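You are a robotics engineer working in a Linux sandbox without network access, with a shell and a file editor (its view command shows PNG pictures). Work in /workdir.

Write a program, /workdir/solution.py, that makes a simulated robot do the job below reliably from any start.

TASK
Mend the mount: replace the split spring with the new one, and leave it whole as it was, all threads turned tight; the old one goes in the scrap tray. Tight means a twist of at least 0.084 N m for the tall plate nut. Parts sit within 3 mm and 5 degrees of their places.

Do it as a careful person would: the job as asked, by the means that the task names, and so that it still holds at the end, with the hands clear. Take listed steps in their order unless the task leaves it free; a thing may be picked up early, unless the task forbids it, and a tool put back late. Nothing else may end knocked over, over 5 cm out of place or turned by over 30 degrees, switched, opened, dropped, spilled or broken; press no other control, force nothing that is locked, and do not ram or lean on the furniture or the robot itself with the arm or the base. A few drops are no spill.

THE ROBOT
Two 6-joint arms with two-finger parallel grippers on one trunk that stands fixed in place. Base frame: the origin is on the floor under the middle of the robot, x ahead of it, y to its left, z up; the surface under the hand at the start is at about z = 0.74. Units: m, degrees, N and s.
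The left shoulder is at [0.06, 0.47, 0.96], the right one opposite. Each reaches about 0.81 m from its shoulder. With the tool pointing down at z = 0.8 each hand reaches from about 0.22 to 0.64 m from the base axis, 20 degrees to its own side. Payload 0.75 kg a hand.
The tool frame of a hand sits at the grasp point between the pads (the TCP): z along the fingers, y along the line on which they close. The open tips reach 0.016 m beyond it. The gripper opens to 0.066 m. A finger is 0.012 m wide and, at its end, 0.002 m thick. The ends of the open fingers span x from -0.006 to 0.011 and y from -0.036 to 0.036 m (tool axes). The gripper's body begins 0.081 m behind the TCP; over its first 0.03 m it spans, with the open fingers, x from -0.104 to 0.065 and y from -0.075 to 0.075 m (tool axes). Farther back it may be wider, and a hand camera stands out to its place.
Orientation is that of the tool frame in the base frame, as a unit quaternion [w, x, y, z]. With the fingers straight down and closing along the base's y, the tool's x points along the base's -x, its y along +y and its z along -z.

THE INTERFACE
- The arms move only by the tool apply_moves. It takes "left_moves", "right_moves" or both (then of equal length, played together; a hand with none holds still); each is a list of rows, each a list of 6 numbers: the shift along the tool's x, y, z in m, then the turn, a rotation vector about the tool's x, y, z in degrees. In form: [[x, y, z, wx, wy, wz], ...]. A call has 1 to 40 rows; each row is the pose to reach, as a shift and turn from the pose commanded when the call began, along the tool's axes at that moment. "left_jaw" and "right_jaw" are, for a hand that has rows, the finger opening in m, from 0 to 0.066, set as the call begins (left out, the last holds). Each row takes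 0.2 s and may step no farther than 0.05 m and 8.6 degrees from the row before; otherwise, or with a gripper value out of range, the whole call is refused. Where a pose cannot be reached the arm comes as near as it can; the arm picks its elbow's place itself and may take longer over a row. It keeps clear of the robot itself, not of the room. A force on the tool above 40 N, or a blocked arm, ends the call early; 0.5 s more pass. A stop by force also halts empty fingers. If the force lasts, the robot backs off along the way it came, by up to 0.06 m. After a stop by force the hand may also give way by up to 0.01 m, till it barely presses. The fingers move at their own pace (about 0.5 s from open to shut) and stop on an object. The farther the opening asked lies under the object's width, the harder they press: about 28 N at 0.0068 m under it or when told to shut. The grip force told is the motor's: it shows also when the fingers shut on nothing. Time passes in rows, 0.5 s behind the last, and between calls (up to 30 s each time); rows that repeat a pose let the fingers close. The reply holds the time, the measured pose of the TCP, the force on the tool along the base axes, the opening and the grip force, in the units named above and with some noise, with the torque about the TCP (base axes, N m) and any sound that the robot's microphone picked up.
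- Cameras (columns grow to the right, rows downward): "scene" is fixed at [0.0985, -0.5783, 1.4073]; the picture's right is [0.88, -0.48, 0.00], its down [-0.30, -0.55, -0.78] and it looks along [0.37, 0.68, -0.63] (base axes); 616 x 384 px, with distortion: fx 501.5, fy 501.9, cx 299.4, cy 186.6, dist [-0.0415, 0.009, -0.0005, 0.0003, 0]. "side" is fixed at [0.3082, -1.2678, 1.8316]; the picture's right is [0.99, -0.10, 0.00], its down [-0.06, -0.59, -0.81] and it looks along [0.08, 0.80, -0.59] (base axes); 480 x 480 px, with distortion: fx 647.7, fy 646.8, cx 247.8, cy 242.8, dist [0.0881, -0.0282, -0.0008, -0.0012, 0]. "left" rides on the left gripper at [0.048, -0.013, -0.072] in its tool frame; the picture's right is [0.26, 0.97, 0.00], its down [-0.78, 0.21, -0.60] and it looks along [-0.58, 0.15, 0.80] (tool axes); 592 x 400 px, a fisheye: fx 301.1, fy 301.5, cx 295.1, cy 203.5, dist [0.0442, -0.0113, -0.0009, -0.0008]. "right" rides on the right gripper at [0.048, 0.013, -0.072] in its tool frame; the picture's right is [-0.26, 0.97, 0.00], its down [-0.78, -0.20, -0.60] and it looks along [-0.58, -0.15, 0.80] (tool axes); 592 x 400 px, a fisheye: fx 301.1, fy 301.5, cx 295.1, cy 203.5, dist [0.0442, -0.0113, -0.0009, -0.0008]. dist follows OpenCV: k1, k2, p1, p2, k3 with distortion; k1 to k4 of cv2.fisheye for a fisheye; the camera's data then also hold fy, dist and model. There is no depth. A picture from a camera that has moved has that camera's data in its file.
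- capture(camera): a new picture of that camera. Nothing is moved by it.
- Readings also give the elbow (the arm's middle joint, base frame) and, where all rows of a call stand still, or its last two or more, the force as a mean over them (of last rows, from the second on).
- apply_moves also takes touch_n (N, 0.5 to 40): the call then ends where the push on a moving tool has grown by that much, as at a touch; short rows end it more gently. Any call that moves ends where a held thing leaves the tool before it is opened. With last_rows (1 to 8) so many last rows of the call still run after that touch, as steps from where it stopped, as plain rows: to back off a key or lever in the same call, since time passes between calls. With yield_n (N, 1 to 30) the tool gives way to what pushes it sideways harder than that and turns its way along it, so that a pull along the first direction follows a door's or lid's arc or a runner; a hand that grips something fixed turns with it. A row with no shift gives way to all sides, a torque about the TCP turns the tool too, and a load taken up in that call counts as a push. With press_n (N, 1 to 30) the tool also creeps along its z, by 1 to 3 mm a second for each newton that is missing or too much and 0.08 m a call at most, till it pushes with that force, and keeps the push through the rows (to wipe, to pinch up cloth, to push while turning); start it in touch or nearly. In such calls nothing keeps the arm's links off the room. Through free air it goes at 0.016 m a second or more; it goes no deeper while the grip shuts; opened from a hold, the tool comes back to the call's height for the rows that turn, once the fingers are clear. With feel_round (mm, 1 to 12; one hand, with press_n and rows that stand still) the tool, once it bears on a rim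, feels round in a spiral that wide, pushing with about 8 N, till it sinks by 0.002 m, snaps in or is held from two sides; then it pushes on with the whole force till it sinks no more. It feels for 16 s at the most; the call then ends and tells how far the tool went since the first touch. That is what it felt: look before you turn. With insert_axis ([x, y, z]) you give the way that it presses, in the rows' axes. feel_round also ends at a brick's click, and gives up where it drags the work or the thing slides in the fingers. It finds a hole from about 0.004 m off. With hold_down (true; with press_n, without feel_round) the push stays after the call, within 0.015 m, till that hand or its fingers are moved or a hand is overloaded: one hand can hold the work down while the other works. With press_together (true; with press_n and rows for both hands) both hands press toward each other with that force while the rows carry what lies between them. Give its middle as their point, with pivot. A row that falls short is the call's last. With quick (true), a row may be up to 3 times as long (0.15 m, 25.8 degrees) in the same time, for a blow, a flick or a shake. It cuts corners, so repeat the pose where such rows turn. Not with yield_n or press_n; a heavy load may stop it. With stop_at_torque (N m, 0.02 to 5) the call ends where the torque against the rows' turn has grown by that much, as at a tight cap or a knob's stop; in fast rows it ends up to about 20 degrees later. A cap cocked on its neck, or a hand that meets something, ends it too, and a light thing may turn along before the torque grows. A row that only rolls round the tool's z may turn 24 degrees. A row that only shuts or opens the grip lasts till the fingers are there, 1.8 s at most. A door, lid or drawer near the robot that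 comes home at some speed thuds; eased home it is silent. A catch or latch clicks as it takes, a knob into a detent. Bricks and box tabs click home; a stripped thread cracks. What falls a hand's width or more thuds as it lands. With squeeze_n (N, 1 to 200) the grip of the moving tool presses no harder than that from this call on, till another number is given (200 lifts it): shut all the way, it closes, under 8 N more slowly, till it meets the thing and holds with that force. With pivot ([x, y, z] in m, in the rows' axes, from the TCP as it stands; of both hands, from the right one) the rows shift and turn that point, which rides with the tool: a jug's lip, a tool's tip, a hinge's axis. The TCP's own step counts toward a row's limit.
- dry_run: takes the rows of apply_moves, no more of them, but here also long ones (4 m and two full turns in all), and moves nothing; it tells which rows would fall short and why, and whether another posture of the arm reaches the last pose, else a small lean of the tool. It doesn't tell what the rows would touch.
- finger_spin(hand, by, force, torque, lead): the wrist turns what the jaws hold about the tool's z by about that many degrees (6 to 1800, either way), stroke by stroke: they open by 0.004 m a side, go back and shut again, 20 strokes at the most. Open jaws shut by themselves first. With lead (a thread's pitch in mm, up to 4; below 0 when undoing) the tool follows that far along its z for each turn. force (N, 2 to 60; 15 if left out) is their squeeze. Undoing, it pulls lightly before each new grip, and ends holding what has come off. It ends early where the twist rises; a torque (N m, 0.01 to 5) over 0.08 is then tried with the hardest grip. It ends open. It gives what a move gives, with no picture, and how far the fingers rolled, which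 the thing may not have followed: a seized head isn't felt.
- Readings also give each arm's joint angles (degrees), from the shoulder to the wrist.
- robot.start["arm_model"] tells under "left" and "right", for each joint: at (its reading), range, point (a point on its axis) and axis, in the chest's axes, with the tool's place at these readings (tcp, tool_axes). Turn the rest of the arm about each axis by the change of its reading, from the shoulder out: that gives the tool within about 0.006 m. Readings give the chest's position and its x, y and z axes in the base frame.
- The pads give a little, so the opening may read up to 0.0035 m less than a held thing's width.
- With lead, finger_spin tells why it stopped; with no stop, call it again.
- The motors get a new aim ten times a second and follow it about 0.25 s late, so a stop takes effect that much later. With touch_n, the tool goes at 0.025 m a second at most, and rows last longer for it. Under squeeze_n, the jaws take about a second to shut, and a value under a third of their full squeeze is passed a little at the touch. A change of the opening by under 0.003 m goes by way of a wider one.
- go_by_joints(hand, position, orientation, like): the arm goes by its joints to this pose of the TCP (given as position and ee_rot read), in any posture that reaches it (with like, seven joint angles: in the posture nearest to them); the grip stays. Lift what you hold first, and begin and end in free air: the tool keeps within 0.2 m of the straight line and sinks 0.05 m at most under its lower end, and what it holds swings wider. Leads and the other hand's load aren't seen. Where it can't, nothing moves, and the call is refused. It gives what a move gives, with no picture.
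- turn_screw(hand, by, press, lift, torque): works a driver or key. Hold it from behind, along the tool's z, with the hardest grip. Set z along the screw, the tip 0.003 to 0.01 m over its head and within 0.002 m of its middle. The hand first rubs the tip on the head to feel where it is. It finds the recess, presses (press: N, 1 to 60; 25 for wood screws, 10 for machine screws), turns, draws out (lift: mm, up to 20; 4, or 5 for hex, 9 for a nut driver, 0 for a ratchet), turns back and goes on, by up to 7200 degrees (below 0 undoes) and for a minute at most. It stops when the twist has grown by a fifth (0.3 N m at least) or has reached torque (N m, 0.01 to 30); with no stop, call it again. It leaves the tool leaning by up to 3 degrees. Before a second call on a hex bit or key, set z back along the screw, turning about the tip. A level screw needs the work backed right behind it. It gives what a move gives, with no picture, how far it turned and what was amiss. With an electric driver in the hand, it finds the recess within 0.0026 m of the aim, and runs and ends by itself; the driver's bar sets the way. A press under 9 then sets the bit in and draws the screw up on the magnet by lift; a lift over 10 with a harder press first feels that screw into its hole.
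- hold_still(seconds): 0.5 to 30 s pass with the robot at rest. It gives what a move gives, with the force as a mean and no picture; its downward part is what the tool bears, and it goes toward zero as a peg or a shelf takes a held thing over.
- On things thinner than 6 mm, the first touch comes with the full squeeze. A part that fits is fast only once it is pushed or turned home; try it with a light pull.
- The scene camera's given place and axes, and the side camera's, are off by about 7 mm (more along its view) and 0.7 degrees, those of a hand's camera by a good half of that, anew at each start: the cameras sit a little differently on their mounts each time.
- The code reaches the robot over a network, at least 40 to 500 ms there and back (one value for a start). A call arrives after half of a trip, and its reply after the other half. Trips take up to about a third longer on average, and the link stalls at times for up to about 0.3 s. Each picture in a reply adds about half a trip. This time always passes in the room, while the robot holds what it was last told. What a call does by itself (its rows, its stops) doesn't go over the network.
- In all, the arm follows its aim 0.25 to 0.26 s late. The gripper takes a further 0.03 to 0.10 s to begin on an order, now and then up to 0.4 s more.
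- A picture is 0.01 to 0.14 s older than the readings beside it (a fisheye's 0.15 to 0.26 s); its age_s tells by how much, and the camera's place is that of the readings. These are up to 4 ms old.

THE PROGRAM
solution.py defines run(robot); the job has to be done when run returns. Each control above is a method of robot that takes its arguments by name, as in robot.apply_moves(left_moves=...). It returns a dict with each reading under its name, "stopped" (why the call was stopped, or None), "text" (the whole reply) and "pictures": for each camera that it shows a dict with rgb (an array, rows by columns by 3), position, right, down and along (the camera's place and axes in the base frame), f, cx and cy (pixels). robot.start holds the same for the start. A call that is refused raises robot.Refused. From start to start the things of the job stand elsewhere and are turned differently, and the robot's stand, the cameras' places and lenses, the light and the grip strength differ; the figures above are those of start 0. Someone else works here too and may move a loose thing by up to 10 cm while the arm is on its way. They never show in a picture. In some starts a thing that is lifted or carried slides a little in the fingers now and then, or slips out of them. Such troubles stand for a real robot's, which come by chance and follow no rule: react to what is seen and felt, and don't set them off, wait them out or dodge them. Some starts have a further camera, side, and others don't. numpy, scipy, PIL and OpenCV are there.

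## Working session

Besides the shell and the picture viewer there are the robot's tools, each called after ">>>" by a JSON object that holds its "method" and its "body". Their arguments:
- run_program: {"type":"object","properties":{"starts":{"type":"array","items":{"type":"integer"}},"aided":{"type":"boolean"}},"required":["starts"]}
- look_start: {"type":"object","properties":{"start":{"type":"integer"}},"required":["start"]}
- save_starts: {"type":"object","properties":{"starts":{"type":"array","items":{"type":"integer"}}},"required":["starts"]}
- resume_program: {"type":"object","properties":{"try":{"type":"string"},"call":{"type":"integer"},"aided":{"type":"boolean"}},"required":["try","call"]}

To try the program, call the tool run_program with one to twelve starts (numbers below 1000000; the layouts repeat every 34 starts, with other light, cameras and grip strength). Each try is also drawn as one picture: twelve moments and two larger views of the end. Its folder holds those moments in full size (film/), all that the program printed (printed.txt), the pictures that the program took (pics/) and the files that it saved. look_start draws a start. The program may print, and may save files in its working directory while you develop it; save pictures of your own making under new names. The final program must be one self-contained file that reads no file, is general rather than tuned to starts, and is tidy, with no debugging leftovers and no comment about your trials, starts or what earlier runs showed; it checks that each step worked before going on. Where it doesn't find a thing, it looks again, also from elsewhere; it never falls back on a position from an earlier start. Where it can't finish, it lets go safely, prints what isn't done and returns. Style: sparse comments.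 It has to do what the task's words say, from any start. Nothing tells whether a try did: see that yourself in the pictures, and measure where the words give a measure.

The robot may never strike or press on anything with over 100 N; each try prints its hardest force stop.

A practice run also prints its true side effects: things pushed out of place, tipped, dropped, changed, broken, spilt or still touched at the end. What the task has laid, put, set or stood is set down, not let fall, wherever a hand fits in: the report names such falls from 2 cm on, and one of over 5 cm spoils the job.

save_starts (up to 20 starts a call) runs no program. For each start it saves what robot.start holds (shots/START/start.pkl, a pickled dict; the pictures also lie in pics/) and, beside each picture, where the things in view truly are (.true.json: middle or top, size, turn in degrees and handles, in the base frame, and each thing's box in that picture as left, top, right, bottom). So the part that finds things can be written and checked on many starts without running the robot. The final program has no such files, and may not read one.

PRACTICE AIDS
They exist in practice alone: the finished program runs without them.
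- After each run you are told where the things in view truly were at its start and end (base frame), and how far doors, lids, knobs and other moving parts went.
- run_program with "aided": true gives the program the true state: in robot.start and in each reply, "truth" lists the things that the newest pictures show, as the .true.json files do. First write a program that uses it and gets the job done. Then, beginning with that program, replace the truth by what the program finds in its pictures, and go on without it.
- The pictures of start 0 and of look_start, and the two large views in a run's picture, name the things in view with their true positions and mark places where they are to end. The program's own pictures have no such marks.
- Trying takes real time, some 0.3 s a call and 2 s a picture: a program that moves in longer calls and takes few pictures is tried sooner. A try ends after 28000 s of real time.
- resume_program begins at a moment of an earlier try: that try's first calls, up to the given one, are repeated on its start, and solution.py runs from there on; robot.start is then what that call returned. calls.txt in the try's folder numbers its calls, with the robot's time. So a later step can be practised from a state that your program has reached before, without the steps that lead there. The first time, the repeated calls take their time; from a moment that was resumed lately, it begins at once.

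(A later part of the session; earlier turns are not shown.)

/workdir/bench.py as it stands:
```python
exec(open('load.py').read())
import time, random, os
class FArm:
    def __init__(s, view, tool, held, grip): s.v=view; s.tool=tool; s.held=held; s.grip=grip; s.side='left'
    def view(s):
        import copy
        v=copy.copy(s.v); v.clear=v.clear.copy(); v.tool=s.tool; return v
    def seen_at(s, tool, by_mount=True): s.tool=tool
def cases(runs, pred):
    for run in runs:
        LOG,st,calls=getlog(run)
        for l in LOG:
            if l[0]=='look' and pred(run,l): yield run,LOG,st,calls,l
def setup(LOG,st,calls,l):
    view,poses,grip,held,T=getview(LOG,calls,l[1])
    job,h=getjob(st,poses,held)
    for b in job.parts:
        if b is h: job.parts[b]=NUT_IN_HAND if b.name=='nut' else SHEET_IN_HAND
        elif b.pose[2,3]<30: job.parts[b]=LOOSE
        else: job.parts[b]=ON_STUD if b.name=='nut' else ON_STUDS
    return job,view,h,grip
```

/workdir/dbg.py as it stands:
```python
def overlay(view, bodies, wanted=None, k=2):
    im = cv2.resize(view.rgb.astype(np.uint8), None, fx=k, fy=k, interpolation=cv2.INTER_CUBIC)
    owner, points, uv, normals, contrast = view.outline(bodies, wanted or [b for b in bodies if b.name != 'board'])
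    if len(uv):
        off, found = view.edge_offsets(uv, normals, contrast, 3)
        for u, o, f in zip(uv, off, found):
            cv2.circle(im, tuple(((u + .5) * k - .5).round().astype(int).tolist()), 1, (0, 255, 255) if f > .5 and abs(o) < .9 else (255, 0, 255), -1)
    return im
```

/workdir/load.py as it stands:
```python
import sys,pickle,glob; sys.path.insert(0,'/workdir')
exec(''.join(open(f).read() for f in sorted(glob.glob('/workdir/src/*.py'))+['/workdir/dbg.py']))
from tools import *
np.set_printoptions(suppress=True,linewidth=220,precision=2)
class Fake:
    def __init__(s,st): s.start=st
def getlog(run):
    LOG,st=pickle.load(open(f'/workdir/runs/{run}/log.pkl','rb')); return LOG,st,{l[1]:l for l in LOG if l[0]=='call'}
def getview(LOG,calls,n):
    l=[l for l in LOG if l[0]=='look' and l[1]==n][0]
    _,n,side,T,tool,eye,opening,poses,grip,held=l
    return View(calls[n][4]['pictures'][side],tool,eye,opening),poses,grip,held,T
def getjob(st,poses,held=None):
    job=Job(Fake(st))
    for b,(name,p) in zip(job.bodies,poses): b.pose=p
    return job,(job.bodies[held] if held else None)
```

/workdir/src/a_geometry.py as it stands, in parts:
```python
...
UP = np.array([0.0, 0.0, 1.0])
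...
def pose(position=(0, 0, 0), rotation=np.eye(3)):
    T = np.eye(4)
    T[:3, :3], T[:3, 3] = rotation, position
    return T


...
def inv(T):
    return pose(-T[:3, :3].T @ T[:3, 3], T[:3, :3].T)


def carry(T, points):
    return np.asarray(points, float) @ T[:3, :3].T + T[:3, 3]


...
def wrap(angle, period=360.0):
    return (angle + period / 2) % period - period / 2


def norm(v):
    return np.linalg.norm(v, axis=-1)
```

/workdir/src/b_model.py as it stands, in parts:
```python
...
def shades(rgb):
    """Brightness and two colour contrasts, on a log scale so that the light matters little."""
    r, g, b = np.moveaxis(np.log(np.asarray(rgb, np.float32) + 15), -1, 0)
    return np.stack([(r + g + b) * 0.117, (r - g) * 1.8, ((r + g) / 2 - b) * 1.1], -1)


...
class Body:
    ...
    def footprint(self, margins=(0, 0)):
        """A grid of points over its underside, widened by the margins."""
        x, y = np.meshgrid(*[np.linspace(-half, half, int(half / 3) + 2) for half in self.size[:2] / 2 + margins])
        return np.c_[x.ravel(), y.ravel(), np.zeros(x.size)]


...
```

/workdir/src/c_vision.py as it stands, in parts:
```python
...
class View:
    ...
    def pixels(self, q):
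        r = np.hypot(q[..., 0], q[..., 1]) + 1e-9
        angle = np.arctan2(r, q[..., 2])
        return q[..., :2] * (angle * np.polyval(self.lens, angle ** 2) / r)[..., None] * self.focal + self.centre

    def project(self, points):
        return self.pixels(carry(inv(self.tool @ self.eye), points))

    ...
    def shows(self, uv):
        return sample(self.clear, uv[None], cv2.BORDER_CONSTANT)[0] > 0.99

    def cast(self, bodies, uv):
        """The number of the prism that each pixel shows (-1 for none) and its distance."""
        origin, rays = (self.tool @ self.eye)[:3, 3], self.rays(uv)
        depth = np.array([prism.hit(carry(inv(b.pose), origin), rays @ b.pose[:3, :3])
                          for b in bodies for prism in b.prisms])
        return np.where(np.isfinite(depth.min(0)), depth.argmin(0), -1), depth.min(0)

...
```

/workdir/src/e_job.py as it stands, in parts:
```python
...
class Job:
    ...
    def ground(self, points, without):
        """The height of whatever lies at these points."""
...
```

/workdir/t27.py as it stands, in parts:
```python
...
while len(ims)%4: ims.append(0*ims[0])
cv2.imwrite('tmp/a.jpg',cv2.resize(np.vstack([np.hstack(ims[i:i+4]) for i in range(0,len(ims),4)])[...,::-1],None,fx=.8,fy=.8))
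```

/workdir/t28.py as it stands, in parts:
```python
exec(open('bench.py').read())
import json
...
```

```bash
cd /workdir && for s in 41 49 47 45; do echo $s; ls runs/017_start$s/look_* | tail -6 | tr '\n' ' '; echo; done; python - <<'E'
exec(open('load.py').read())
import glob
ims=[]
for s in (41,49,47,45):
    LOG,st,calls=getlog('017_start%d'%s)
    L=[l for l in LOG if l[0]=='look'][-6:]
    for l in L[:3]:
        view,poses,grip,held,T=getview(LOG,calls,l[1])
        im=view.rgb.astype(np.uint8).copy(); cv2.putText(im,'%d:%d'%(s,l[1]),(30,390),0,.6,(0,255,255),1); ims.append(im)
cv2.imwrite('tmp/a.jpg',np.vstack([np.hstack(ims[i:i+3]) for i in range(0,12,3)])[...,::-1])
E
```

```text
41
runs/017_start41/look_0251.jpg runs/017_start41/look_0253.jpg runs/017_start41/look_0255.jpg runs/017_start41/look_0257.jpg runs/017_start41/look_0259.jpg runs/017_start41/look_0261.jpg 
49
runs/017_start49/look_0279.jpg runs/017_start49/look_0281.jpg runs/017_start49/look_0283.jpg runs/017_start49/look_0285.jpg runs/017_start49/look_0287.jpg runs/017_start49/look_0289.jpg 
47
runs/017_start47/look_0249.jpg runs/017_start47/look_0251.jpg runs/017_start47/look_0253.jpg runs/017_start47/look_0255.jpg runs/017_start47/look_0257.jpg runs/017_start47/look_0259.jpg 
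45
runs/017_start45/look_0400.jpg runs/017_start45/look_0402.jpg runs/017_start45/look_0404.jpg runs/017_start45/look_0406.jpg runs/017_start45/look_0408.jpg runs/017_start45/look_0410.jpg 
```

View /workdir/tmp/a.jpg

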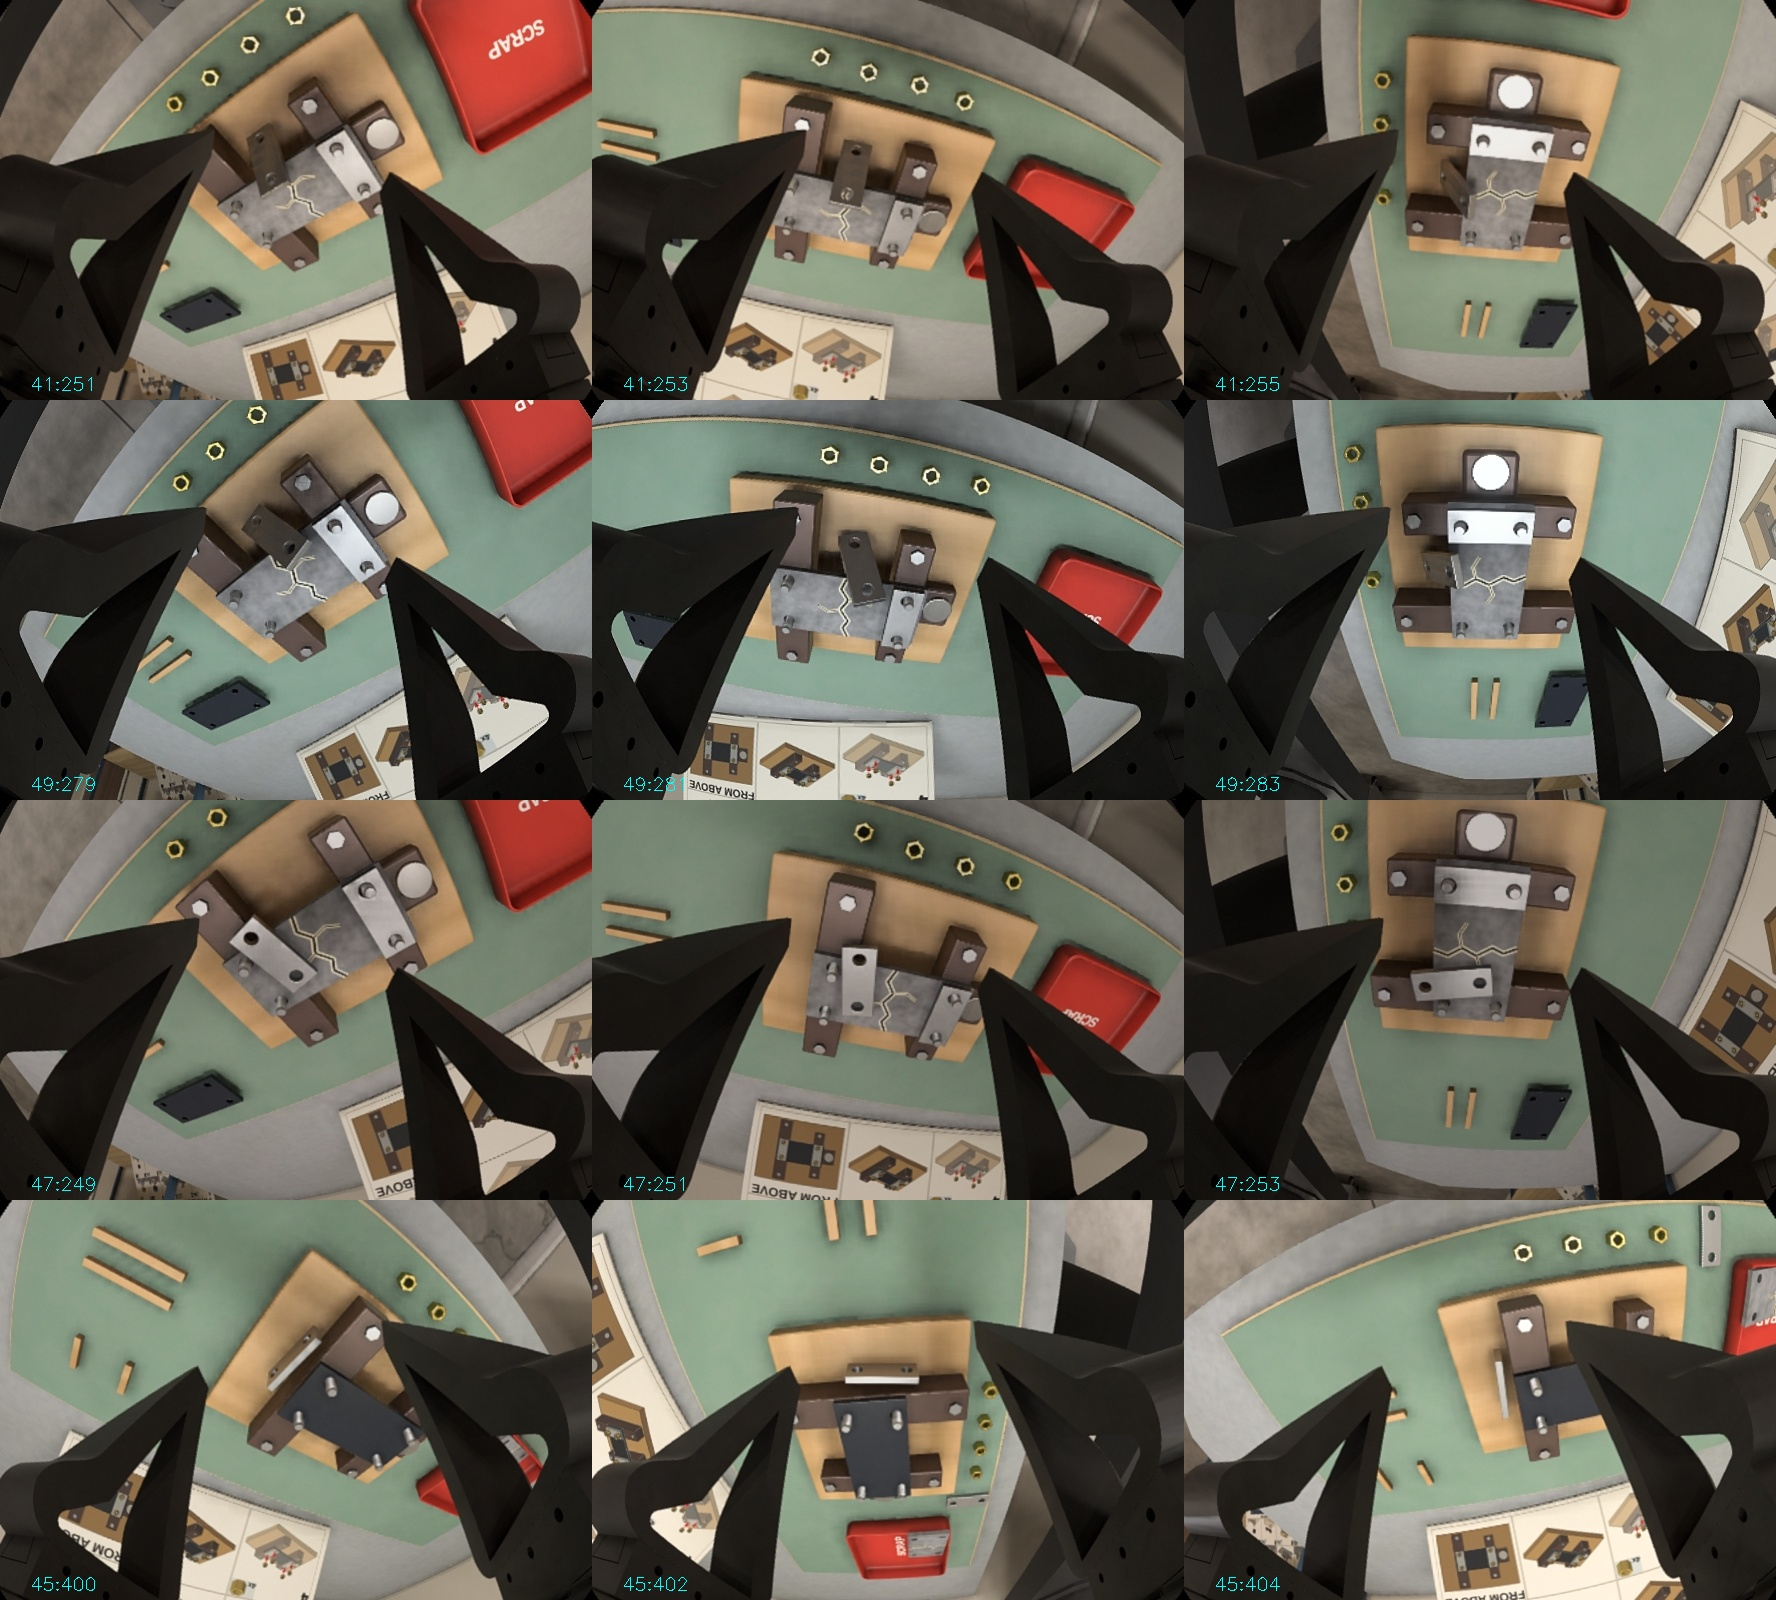

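```bash
cd /workdir && for f in $(grep -l "slipped" runs/*/printed.txt); do d=$(dirname $f); echo "== $d: $(grep slipped $f | tr '\n' ';')"; grep -n -B3 -A0 -E "left the|leaves|slip" $d/trace.txt 2>/dev/null | sed -E 's/^ +//; s/  +/ /g; s/\[ /[/g' | cut -c1-200 | head -8; done; ls runs | wc -l
```

```text
== runs/013_start19: the plate slipped out of the fingers;
470- #359 jaws l t[-136.6 136.3 0.4] y89.7 q6 32 lag 0.1 o23.0/33 Fz15 T0.10
471- < pick left
472- > lift (left) t=754
473: !!#361 apply_moves t=756.4 stopped=stopped in row 2 (left hand): the held thing left the tool; the commanded pose is now the measured one | 
== runs/013_start20: the plate slipped out of the fingers;
432- < pick left
433- > lift (left) t=663
434- #319 move l H[-139.7 143.3 8.6] y90.3 q6 31 lag 0.0 o23.3/21 Fz-7 T0.05
435: !!#321 apply_moves t=666.3 stopped=stopped in row 2 (left hand): the held thing left the tool; the commanded pose is now the measured one | 
--
720- #519 roll l t[-21.6 -48.7 61. ] y-116.7 q6 -121 lag 0.5 o12.9/20 Fz-1 T-0.02
721- #520 roll l t[-24. -49.3 61.2] y-130.5 q6 -107 lag 0.9 o11.7/20 Fz2 T0.07
722- #521 roll l t[-26.5 -49.6 61.1] y-144.2 q6 -94 lag 1.3 o10.3/20 Fz0 T0.15
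== runs/014_start13: the nut slipped out of the fingers;the nut slipped out of the fingers;the nut slipped out of the fingers;the nut slipped out of the fingers;the nut slipped out of the fingers;
674- #511 move l H[19.8 -44.2 68.2] y148.6 q6 168 lag -0.5 o12.5/22 Fz-13 T0.03
675- < comes_away True
676- #512 move l H[19.1 -42.9 71.5] y148.6 q6 168 lag -0.6 o12.5/22 Fz-16 T0.04
677: !!#513 apply_moves t=1008.8 stopped=stopped in row 8 (left hand): the held thing left the tool; the commanded pose is now the measured one | 
--
698- #523 jaws l t[18.6 -46.1 70.9] y-2.7 q6 139 lag -0.2 o12.0/22 Fz0 T0.02
699- < pick left
700- > lift (left) t=1034
== runs/014_start25: the new spring slipped out of the fingers;
408- #314 move l H[-109.4 -177.8 25.4] y87.9 q6 -149 lag -0.0 o57.4/32 Fz-7 T0.05
409- #315 move l H[-110.4 -177.3 100.5] y87.8 q6 -150 lag -0.1 o57.4/33 Fz-7 T0.03
410- < fetch left
411: !!#316 apply_moves t=633.6 stopped=stopped in row 9 (left hand): the held thing left the tool; the commanded pose is now the measured one | 
== runs/015_start20: the plate slipped out of the fingers;
== runs/016_start43: the split spring slipped out of the fingers;
389- #304 move l H[-1. -1. 72.] y89.3 q6 -140 lag 0.2 o57.2/32 Fz-7 T0.04
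390- #305 move l H[0.5 -1. 108.7] y89.3 q6 -140 lag 0.0 o58.0/0 Fz-6 T0.00
391- < fetch left
392: !!#306 apply_moves t=610.3 stopped=stopped in row 3 (left hand): the held thing left the tool; the commanded pose is now the measured one | 
== runs/017_start54: the plate slipped out of the fingers;
328- > lift (left) t=554
329- #264 move l H[-1.5 46.3 56.6] y-0.6 q6 130 lag -0.5 o23.2/33 Fz-9 T-0.06
330- #265 move l H[-0.1 46.3 67.6] y-0.2 q6 129 lag -0.4 o24.2/0 Fz-6 T0.03
331: !!#266 apply_moves t=558.3 stopped=stopped in row 3 (left hand): the held thing left the tool; the commanded pose is now the measured one | 
88
```

```bash
cd /workdir && python - <<'E'
exec(open('load.py').read())
ims=[]
for s,n0 in ((67,226),(46,302),(55,323),(45,315)):
    LOG,st,calls=getlog('017_start%d'%s)
    L=[l for l in LOG if l[0]=='look' and l[1]>n0][:3]
    for l in L[:3]:
        im=cv2.imread('runs/017_start%d/look_%04d.jpg'%(s,l[1]))[...,::-1]; im=cv2.resize(im,(592,400),interpolation=cv2.INTER_AREA); cv2.putText(im,'%d:%d'%(s,l[1]),(30,390),0,.6,(0,255,255),1); ims.append(im)
cv2.imwrite('tmp/b.jpg',np.vstack([np.hstack(ims[i:i+3]) for i in range(0,12,3)])[...,::-1])
E
```

```text
(no output)
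```

View /workdir/tmp/b.jpg

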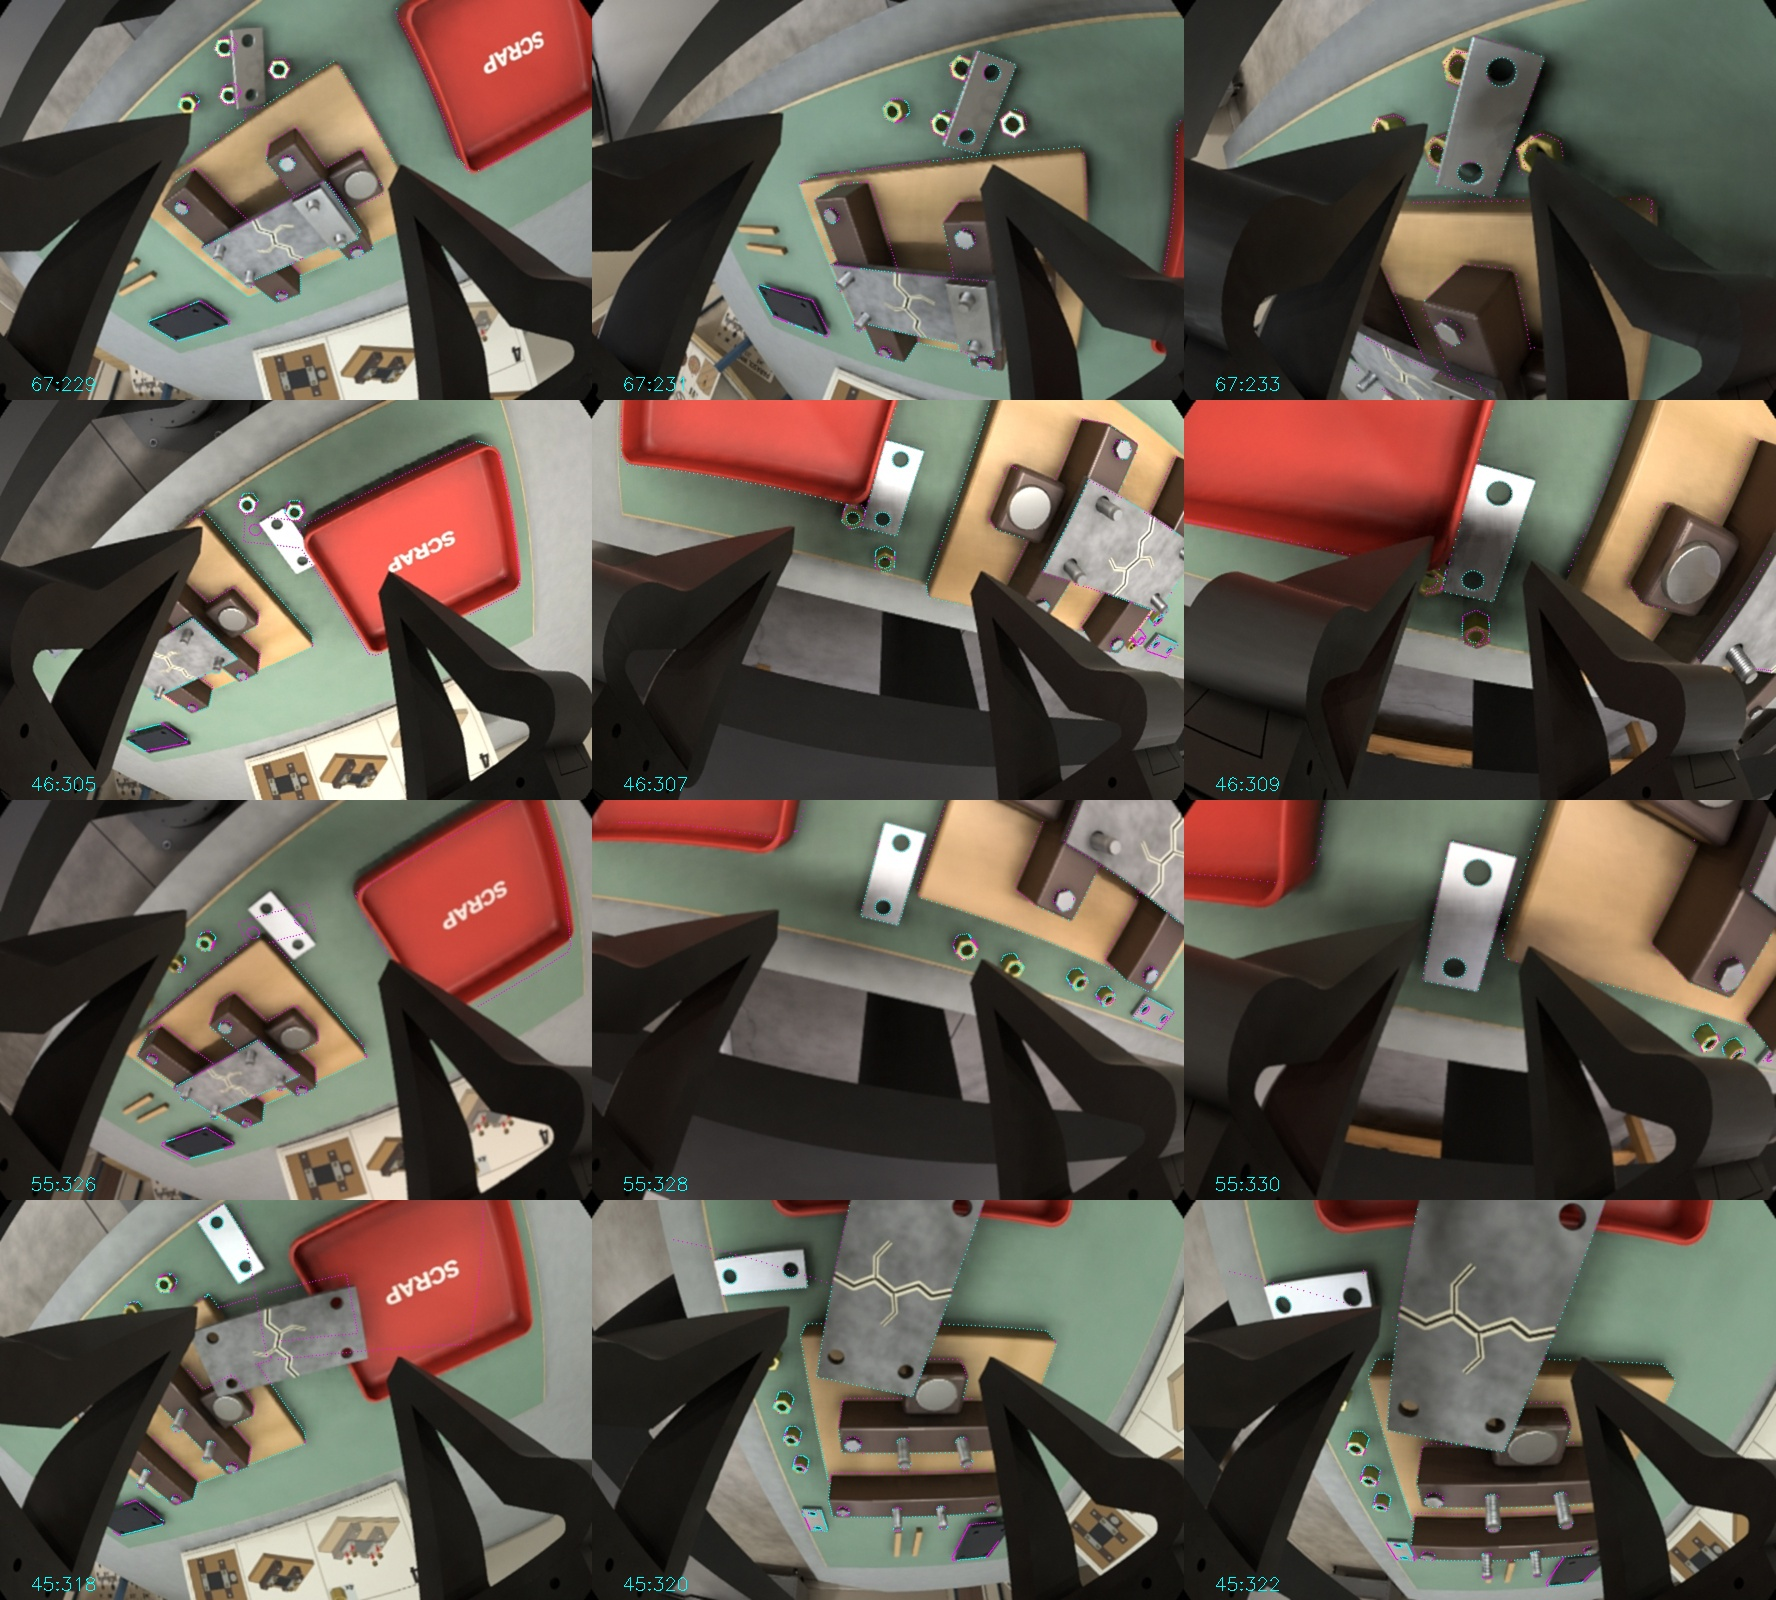

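```bash
cd /workdir && cat load.py dbg.py ed.py; cp -r src old/src017; python - <<'E'
exec(open('load.py').read())
for s in (41,49,47,45,67,46,55,36,59,48,54,53):
    t=open('runs/017_start%d/trace.txt'%s).read().split('\n')
    for i,l in enumerate(t):
        if 'INJECT drop' in l or 'left the tool' in l:
            looks=[x.split()[0] for x in t[i:i+40] if 'LOOK' in x][:6]
            ident=[x.strip() for x in t[i:i+40] if '> plan' in x][:1]
            print(s,l.strip()[:60],looks,ident)
E
```

```text
import sys,pickle,glob; sys.path.insert(0,'/workdir')
exec(''.join(open(f).read() for f in sorted(glob.glob('/workdir/src/*.py'))+['/workdir/dbg.py']))
from tools import *
np.set_printoptions(suppress=True,linewidth=220,precision=2)
class Fake:
    def __init__(s,st): s.start=st
def getlog(run):
    LOG,st=pickle.load(open(f'/workdir/runs/{run}/log.pkl','rb')); return LOG,st,{l[1]:l for l in LOG if l[0]=='call'}
def getview(LOG,calls,n):
    l=[l for l in LOG if l[0]=='look' and l[1]==n][0]
    _,n,side,T,tool,eye,opening,poses,grip,held=l
    return View(calls[n][4]['pictures'][side],tool,eye,opening),poses,grip,held,T
def getjob(st,poses,held=None):
    job=Job(Fake(st))
    for b,(name,p) in zip(job.bodies,poses): b.pose=p
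    return job,(job.bodies[held] if held else None)
def overlay(view, bodies, wanted=None, k=2):
    im = cv2.resize(view.rgb.astype(np.uint8), None, fx=k, fy=k, interpolation=cv2.INTER_CUBIC)
    owner, points, uv, normals, contrast = view.outline(bodies, wanted or [b for b in bodies if b.name != 'board'])
    if len(uv):
        off, found = view.edge_offsets(uv, normals, contrast, 3)
        for u, o, f in zip(uv, off, found):
            cv2.circle(im, tuple(((u + .5) * k - .5).round().astype(int).tolist()), 1, (0, 255, 255) if f > .5 and abs(o) < .9 else (255, 0, 255), -1)
    return im
def sub(path, a, b):
    path='/workdir/'+path
    s=open(path).read(); assert s.count(a)==1,(path,s.count(a),a); open(path,'w').write(s.replace(a,b))
def between(path, a, b, new):
    path='/workdir/'+path
    s=open(path).read(); assert s.count(a)==1,(path,s.count(a),a); i=s.index(a); j=s.index(b,i); open(path,'w').write(s[:i]+new+s[j:])
J='src/e_job.py'; A='src/d_arm.py'; V='src/c_vision.py'; M='src/b_model.py'; G='src/a_geometry.py'
41 INJECT drop plate [-33.   7. 105.] ['#251', '#253', '#255', '#257', '#259', '#261'] []
49 INJECT drop plate [-29.   7. 106.] ['#279', '#281', '#283', '#285', '#287', '#289'] []
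47 INJECT drop plate [-13. -27. 104.] ['#249', '#251', '#253', '#255', '#257', '#259'] []
45 INJECT drop split spring [-32. 146. 109.] ['#318', '#320', '#322', '#331', '#333', '#335'] ['> plan (split spring[-30. 147.  31.], [-57. 235.   4.], (left, right)) t=662']
45 INJECT drop plate [-33. -76.  97.] ['#400', '#402', '#404', '#406', '#408', '#410'] []
67 INJECT drop plate [-65.  46. 107.] ['#229', '#231', '#233', '#244', '#246'] ['> plan (plate[-118.   52.    5.], [-135.  140.    0.], [<<run_path>.Arm object at 0x7) t=491']
46 INJECT drop plate [ -60. -144.  107.] ['#256', '#258', '#260', '#278', '#280'] ['> plan (plate[ -62. -145.    8.], [ -92. -196.    0.], [<<run_path>.Arm object at 0x7) t=538']
46 INJECT drop plate [-34. 151. 106.] ['#305', '#307', '#309', '#320', '#322'] ['> plan (plate[-20. 153.  -0.], [-62. 233.   0.], [<<run_path>.Arm object at 0x7) t=639']
55 INJECT drop plate [-82. 123. 108.] ['#326', '#328', '#330', '#341', '#343'] ['> plan (plate[-79. 126.  -0.], [-109.  150.    0.], [<<run_path>.Arm object at 0x7) t=622']
36 INJECT drop split spring [  1.  72. 108.] ['#307', '#309', '#311', '#321', '#323', '#325'] ['> plan (split spring[ 0. 92. 36.], [ -9. 259.   4.], (left, right)) t=687']
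36 INJECT drop new spring [  6. -29. 104.] ['#352', '#354', '#356', '#366', '#368', '#370'] ['> plan (new spring[  3. -31.  55.], [ 0.  0. 46.], (left, right)) t=801']
59 INJECT drop plate [-91. 150. 108.] ['#256', '#258', '#260', '#271', '#273', '#278'] ['> plan (plate[-82. 149.  19.], [-135.  200.    0.], [<<run_path>.Arm object at 0x7) t=575']
48 INJECT drop plate [-106.  173.  104.] ['#270', '#272', '#274', '#285', '#287', '#292'] ['> plan (plate[-141.  161.   -0.], [-136.  201.    0.], [<<run_path>.Arm object at 0x7) t=564']
48 INJECT drop split spring [ -9. 114. 108.] ['#311', '#313', '#315', '#325', '#328'] ['> plan (split spring[-14. 113.  37.], [-72. 225.   4.], (left, right)) t=645']
54 !!#266 apply_moves t=558.3 stopped=stopped in row 3 (left ha ['#269', '#271', '#273', '#285', '#287', '#293'] ['> plan (plate[-0. 46. 52.], [-135.  220.    0.], [<<run_path>.Arm object at 0x7) t=565']
53 INJECT drop plate [-66.  89. 104.] ['#282', '#284', '#286', '#296', '#298', '#305'] ['> plan (plate[-67.  88.  17.], [-116.  121.    0.], [<<run_path>.Arm object at 0x7) t=627']
```

```bash
cd /workdir && cat > hunt.py <<'E'
exec(open('bench.py').read())
NB=8
def fresh_edges(view, bodies, suppress=True):
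    """For each of eight directions, where the picture has an edge that these bodies do not explain."""
    soft = shades(cv2.GaussianBlur(view.rgb, (0, 0), 0.9))
    gx, gy = cv2.Sobel(soft, -1, 1, 0) / 8, cv2.Sobel(soft, -1, 0, 1) / 8
    maps = []
    for a in np.arange(NB) * np.pi / NB:
        across, along = norm(gx * np.cos(a) + gy * np.sin(a)), norm(gy * np.cos(a) - gx * np.sin(a))
        s = across - along
        ridge = across >= np.maximum(*[cv2.warpAffine(across, np.float32([[1, 0, k * np.cos(a)], [0, 1, k * np.sin(a)]]), across.shape[::-1]) for k in (-1, 1)])
        maps.append(np.clip(s / THR - 0.3, 0, 1) * ridge)
    maps = np.array(maps, np.float32)
    if suppress:
        points = np.vstack([carry(b.pose, p.points) for b in bodies for p in b.prisms])
        tangents = np.vstack([p.tangents @ b.pose[:3, :3].T for b in bodies for p in b.prisms])
        uv = view.project(points)
        ok = view.shows(uv)
        points, tangents, uv = points[ok], tangents[ok], uv[ok]
        ok = view.cast(bodies, uv)[1] > norm(points - (view.tool @ view.eye)[:3, 3]) - 5
        a, b = (view.project(points + s * 1.6 * tangents)[ok] for s in (-1, 1))
        k = bin_of(b - a)
        for j in range(NB):
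            known = np.zeros(maps.shape[1:], np.uint8)
            near = abs(wrap(k - j, NB)) <= 1
            cv2.polylines(known, list(np.stack([a, b], 1)[near].round().astype(np.int32)), False, 1, 4)
            maps[j] = np.where(known, np.minimum(maps[j], KNOWN), maps[j])
    return np.where(view.clear > 0, maps, NEUTRAL)
def bin_of(along):
    return np.round(np.arctan2(-along[..., 0], along[..., 1]) * NB / np.pi).astype(int) % NB
def widen(maps, r):
    out = maps.copy()
    for k in range(1, r + 1):
        el = cv2.getStructuringElement(cv2.MORPH_ELLIPSE, (2 * k + 1,) * 2)
        out = np.maximum(out, np.array([cv2.dilate(m, el) for m in maps]) * (1 - (k / (r + 1)) ** 2))
    return out
def wire(body, spacing):
    L, W, H = body.size
    pts, tan, n1, n2 = [], [], [], []
    E = np.eye(3)
    for i in range(2):
        j = 1 - i
        n = max(2, int(body.size[i] / spacing))
        for sj, sz in product((-1, 1), repeat=2):
            for t in (np.arange(n) + 0.5) / n - 0.5:
                pts.append(E[i] * t * body.size[i] + E[j] * sj * body.size[j] / 2 + E[2] * sz * H / 2); tan.append(E[i]); n1.append(E[2] * sz); n2.append(E[j] * sj)
    holes = [(-20, 0), (20, 0)] if body.name == 'plate' else [(x, y) for x in (-46, 46) for y in (-20, 20)]
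    for (x, y), sz in product(holes, (-1, 1)):
        n = int(40 / spacing)
        for a in np.arange(n) * 2 * np.pi / n:
            pts.append((x + 4.8 * np.cos(a), y + 4.8 * np.sin(a), sz * H / 2)); tan.append((-np.sin(a), np.cos(a), 0)); n1.append(E[2] * sz); n2.append(E[2] * sz)
    return [np.array(a, float) for a in (pts, tan, n1, n2)]
def merit(views, maps, w, c, R):
    pts, tan, n1, n2 = w
    tot, cnt = 0, 0
    for view, m in zip(views, maps):
        cam = inv(view.tool @ view.eye)
        Rc, cc = cam[:3, :3] @ R, carry(cam, c)
        q = (pts @ Rc.transpose(0, 2, 1)) + cc[:, None]
        uv = view.pixels(q); al = view.pixels(q + tan @ Rc.transpose(0, 2, 1)) - uv
        eye = -np.einsum('nij,ni->nj', Rc, cc); eye /= norm(eye)[:, None]
        wt = np.maximum(np.clip(eye @ n1.T * 4, 0, 1), SIDE * np.clip(eye @ n2.T * 4, 0, 1))
        u, v = (uv.round().astype(int).clip(0, np.array(m.shape[:0:-1]) - 1)).transpose(2, 0, 1)
        tot = tot + (m[bin_of(al), v, u] * wt).sum(1); cnt = cnt + wt.sum(1)
    return tot / cnt
def hunt(job, views, body, centre, radius, N=60000, seed=0):
    rng = np.random.default_rng(seed)
    others = [b for b in job.bodies if b is not body]
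    base = [fresh_edges(v, others, SUP) for v in views]
    half = radius + body.size[0]
    grid = np.mgrid[-half:half:2.0, -half:half:2.0, 0:1].T[0] + np.r_[centre, 0]
    H = job.ground(grid.reshape(-1, 3), body).reshape(grid.shape[:2])
    f = body.footprint((-2, -2)); f = f[::max(1, len(f) // 40) | 1]
    shell = np.vstack([f + UP * 3, f - UP * 3])
    def floor(c, R):
        p = shell @ R.transpose(0, 2, 1)
        ij = ((p[..., :2] + c[:, None, :2] - centre + half) / 2).round().astype(int).clip(0, len(H) - 1)
        return (H[ij[..., 1], ij[..., 0]] - p[..., 2]).max(1)
    tilt = rng.normal(size=(N, 3)) * [1, 1, 0] * rng.choice([0, 10, 25, 60], (N, 1))
    R = (Rotation.from_rotvec(UP * rng.uniform(0, 180, (N, 1)), degrees=True) * Rotation.from_rotvec(tilt, degrees=True)).as_matrix()
    c = np.c_[centre + rng.normal(size=(N, 2)) * radius / 2, np.zeros(N)]
    c[:, 2] = floor(c, R)
    maps, w = [widen(m, 8) for m in base], wire(body, body.size[1] / 2.5)
    s = np.concatenate([merit(views, maps, w, c[k:k + 2000], R[k:k + 2000]) for k in range(0, N, 2000)])
    for keep, r, step, rounds in ((1500, 8, 4, 25), (400, 4, 2, 50), (60, 2, 1, 100)):
        top = np.argsort(-s)[:keep]; c, R = c[top], R[top]
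        maps, w = [widen(m, r) for m in base], wire(body, body.size[1] / (2.5 if r > 4 else 5))
        s = merit(views, maps, w, c, R)
        for _ in range(rounds):
            k = rng.uniform(0.2, 1, (keep, 1)) * step
            c2 = c + rng.normal(size=(keep, 3)) * k
            R2 = R @ Rotation.from_rotvec(rng.normal(size=(keep, 3)) * k * 100 / body.size[[1, 0, 0]], degrees=True).as_matrix()
            low = floor(c2, R2); c2[:, 2] = np.clip(c2[:, 2], low - 4, low + 3)
            s2 = merit(views, maps, w, c2, R2); b = s2 > s
            c[b], R[b], s[b] = c2[b], R2[b], s2[b]
    o = np.argsort(-s); c, R, s = c[o], R[o], s[o]
    far = norm(c - c[0]) > 8
    return pose(c[0], R[0]), s[0], (s[far][0] if far.any() else 0), (s > s[0] - 0.04).sum(), base
THR, KNOWN, NEUTRAL, SIDE, SUP = 0.012, 0.3, 0.3, 0.5, True
CASES = {'41': ('41', 'p0', (-33, 7), [251, 253, 255]), '49': ('49', 'p0', (-29, 7), [279, 281, 283]), '47': ('47', 'p0', (-13, -27), [249, 251, 253]),
         '45': ('45', 'p0', (-33, -76), [400, 402, 404]), '45s': ('45', 'old', (-32, 146), [318, 320]), '67': ('67', 'p0', (-65, 46), [229, 231]),
         '46a': ('46', 'p0', (-60, -144), [256, 258]), '46b': ('46', 'p1', (-34, 151), [305, 307]), '55': ('55', 'p1', (-82, 123), [326, 328]),
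         '36a': ('36', 'old', (1, 72), [307, 309]), '36b': ('36', 'new', (6, -29), [352, 354]), '59': ('59', 'p0', (-91, 150), [256, 258]),
         '48a': ('48', 'p1', (-106, 173), [270, 272]), '48b': ('48', 'old', (-9, 114), [311, 313]), '54': ('54', 'p1', (0, 46), [269, 271]), '53': ('53', 'p1', (-66, 89), [282, 284])}
def load_case(key):
    run, k, centre, ns = CASES[key]
    LOG, st, calls = getlog('017_start' + run)
    views = []
    for n in ns[::-1]:
        l = [l for l in LOG if l[0] == 'look' and l[1] == n][0]
        job, view, h, grip = setup(LOG, st, calls, l); views.insert(0, view)
    body = min([job.new, job.old] + job.plates, key=lambda b: norm(b.pose[:2, 3] - centre) + 1e3 * (b.name[0] != k[0].replace('o', 's')) + 1e3*(b.pose[2,3]>30))
    return job, views, body, np.array(centre, float)
def draw(view, body, T):
    im = cv2.resize(view.rgb.astype(np.uint8), None, fx=2, fy=2, interpolation=cv2.INTER_CUBIC)
    pts = wire(body, 3)[0]
    for u in view.project(carry(T, pts)): cv2.circle(im, tuple(((u + .5) * 2 - .5).round().astype(int).tolist()), 1, (0, 255, 255), -1)
    u = (view.project(T[None, :3, 3])[0] * 2).astype(int); h = 150 if body.name == 'plate' else 220
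    return cv2.resize(cv2.getRectSubPix(im, (2 * h, 2 * h), tuple(map(float, u))), (260, 260), interpolation=cv2.INTER_AREA)
if __name__ == '__main__':
    rows = []
    for key in sys.argv[1:] or CASES:
        job, views, body, centre = load_case(key)
        t = time.time()
        T, s, s2, n, base = hunt(job, views, body, centre, 60)
        print(key, body.name, T[:3, 3], 'normal', T[:3, 2], 'x', T[:3, 0], 'score %.2f other %.2f n %d t %.0f' % (s, s2, n, time.time() - t), flush=True)
        ims = [draw(v, body, T) for v in views]; ims += [0 * ims[0]] * (3 - len(ims))
        cv2.putText(ims[0], key, (5, 20), 0, .6, (255, 255, 0), 2)
        rows.append(np.hstack(ims))
    if len(rows) % 2: rows.append(0 * rows[0])
    cv2.imwrite('tmp/a.jpg', np.vstack([np.hstack(rows[i:i + 2]) for i in range(0, len(rows), 2)])[..., ::-1])
E
python hunt.py 41 49 47 45
```

```text
41 plate [-36.32  -3.78  44.45] normal [-0.88 -0.    0.47] x [0.47 0.   0.88] score 0.81 other 0.00 n 43 t 18
49 plate [-35.94   6.27  45.27] normal [-0.85  0.02  0.52] x [0.49 0.36 0.79] score 0.84 other 0.00 n 45 t 18
47 plate [-14.15 -26.53  55.17] normal [0.   0.01 1.  ] x [-0.99 -0.17  0.  ] score 0.90 other 0.00 n 60 t 18
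45 plate [ -9.65 -73.57  30.06] normal [-0.1  -1.    0.01] x [-0.99  0.1  -0.04] score 0.73 other 0.00 n 41 t 18
```

View /workdir/tmp/a.jpg

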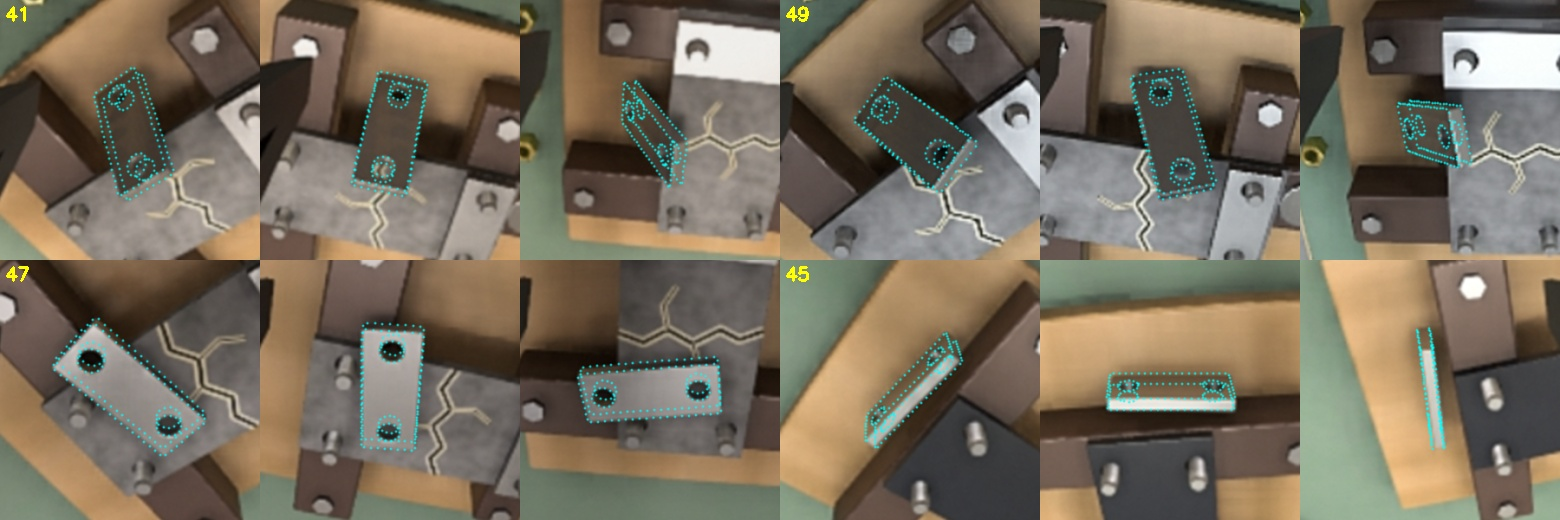

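```bash
cd /workdir && (python hunt.py 45s 67 46a 46b 55 36a 36b 59 48a 48b 54 53 > tmp/h1.txt &
cat > t31.py <<'E'
__name__='x'
exec(open('hunt.py').read())
for key,c in (('41',(60,-40)),('41',(-40,110)),('41',(-110,-120)),('49',(50,60)),('47',(60,80)),('47',(-120,60)),('45',(30,60)),('45',(0,-200))):
    job, views, body, centre = load_case(key)
    for b in (body, job.new) if key!='45' else (body,job.old):
        T,s,s2,n,base=hunt(job,views,b,np.array(c,float),30,N=30000)
        print(key,b.name,c,T[:3,3],'%.2f'%s,flush=True)
E
python t31.py; wait); cat tmp/h1.txt
```

```text
41 plate (60, -40) [ 10.53 -10.42  54.04] 0.38
41 new spring (60, -40) [ 44.37 -46.53 104.9 ] 0.31
41 plate (-40, 110) [-20.25  89.73  59.9 ] 0.46
41 new spring (-40, 110) [-52.65 146.48  70.57] 0.33
41 plate (-110, -120) [-131.55 -122.65    9.11] 0.69
41 new spring (-110, -120) [-136.25 -141.7    29.29] 0.51
49 plate (50, 60) [ 8.89 14.08 72.87] 0.41
49 new spring (50, 60) [ 22.83  23.37 109.07] 0.34
47 plate (60, 80) [28.49 22.86 60.75] 0.29
47 new spring (60, 80) [135.7   92.43  55.97] 0.30
47 plate (-120, 60) [-129.11   69.26   10.08] 0.56
47 new spring (-120, 60) [-130.83   50.89   30.56] 0.45
45 plate (30, 60) [ 2.16 39.24 69.38] 0.41
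45 split spring (30, 60) [ 28.47 107.46  51.59] 0.37
45 plate (0, -200) [  13.39 -207.09   18.87] 0.52
45 split spring (0, -200) [ -11.69 -201.07   51.02] 0.40
45s split spring [-29.33 147.07  33.54] normal [-0.05  0.07  1.  ] x [ 0.23  0.97 -0.06] score 0.74 other 0.00 n 53 t 11
67 plate [-116.62   54.35    7.48] normal [0.34 0.52 0.79] x [-0.83  0.55 -0.  ] score 0.86 other 0.78 n 21 t 14
46a plate [ -61.54 -146.12   10.8 ] normal [-0.35 -0.2   0.92] x [0.47 0.81 0.36] score 0.87 other 0.00 n 49 t 13
46b plate [-20.   151.67   1.88] normal [0.01 0.17 0.99] x [-1.    0.04  0.01] score 0.81 other 0.59 n 31 t 14
55 plate [-79.52 126.18   3.77] normal [0.03 0.11 0.99] x [ 1.    0.01 -0.03] score 0.93 other 0.00 n 52 t 13
36a split spring [-0.1  94.04 39.03] normal [0.03 0.58 0.82] x [-0.02  0.82 -0.57] score 0.73 other 0.49 n 3 t 12
36b new spring [  2.56 -29.01  57.67] normal [-0.01  0.63  0.78] x [ 0.    0.78 -0.63] score 0.84 other 0.55 n 3 t 13
59 plate [-80.52 145.4   18.38] normal [ 0.   -0.57  0.82] x [0.02 0.82 0.57] score 0.86 other 0.00 n 51 t 13
48a plate [-140.29  160.88    3.1 ] normal [0.01 0.01 1.  ] x [-0.96 -0.28  0.01] score 0.94 other 0.00 n 57 t 12
48b split spring [-14.24 113.35  41.08] normal [-0.04  0.15  0.99] x [-0.02  0.99 -0.15] score 0.82 other 0.00 n 28 t 13
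54 plate [ 3.88  7.15 63.46] normal [-0.06  0.86 -0.51] x [ 0.99 -0.01 -0.13] score 0.57 other 0.57 n 9 t 14
53 plate [-67.16  87.69  20.42] normal [-0.03  0.03  1.  ] x [ 0.61  0.8  -0.01] score 0.91 other 0.00 n 60 t 14
```

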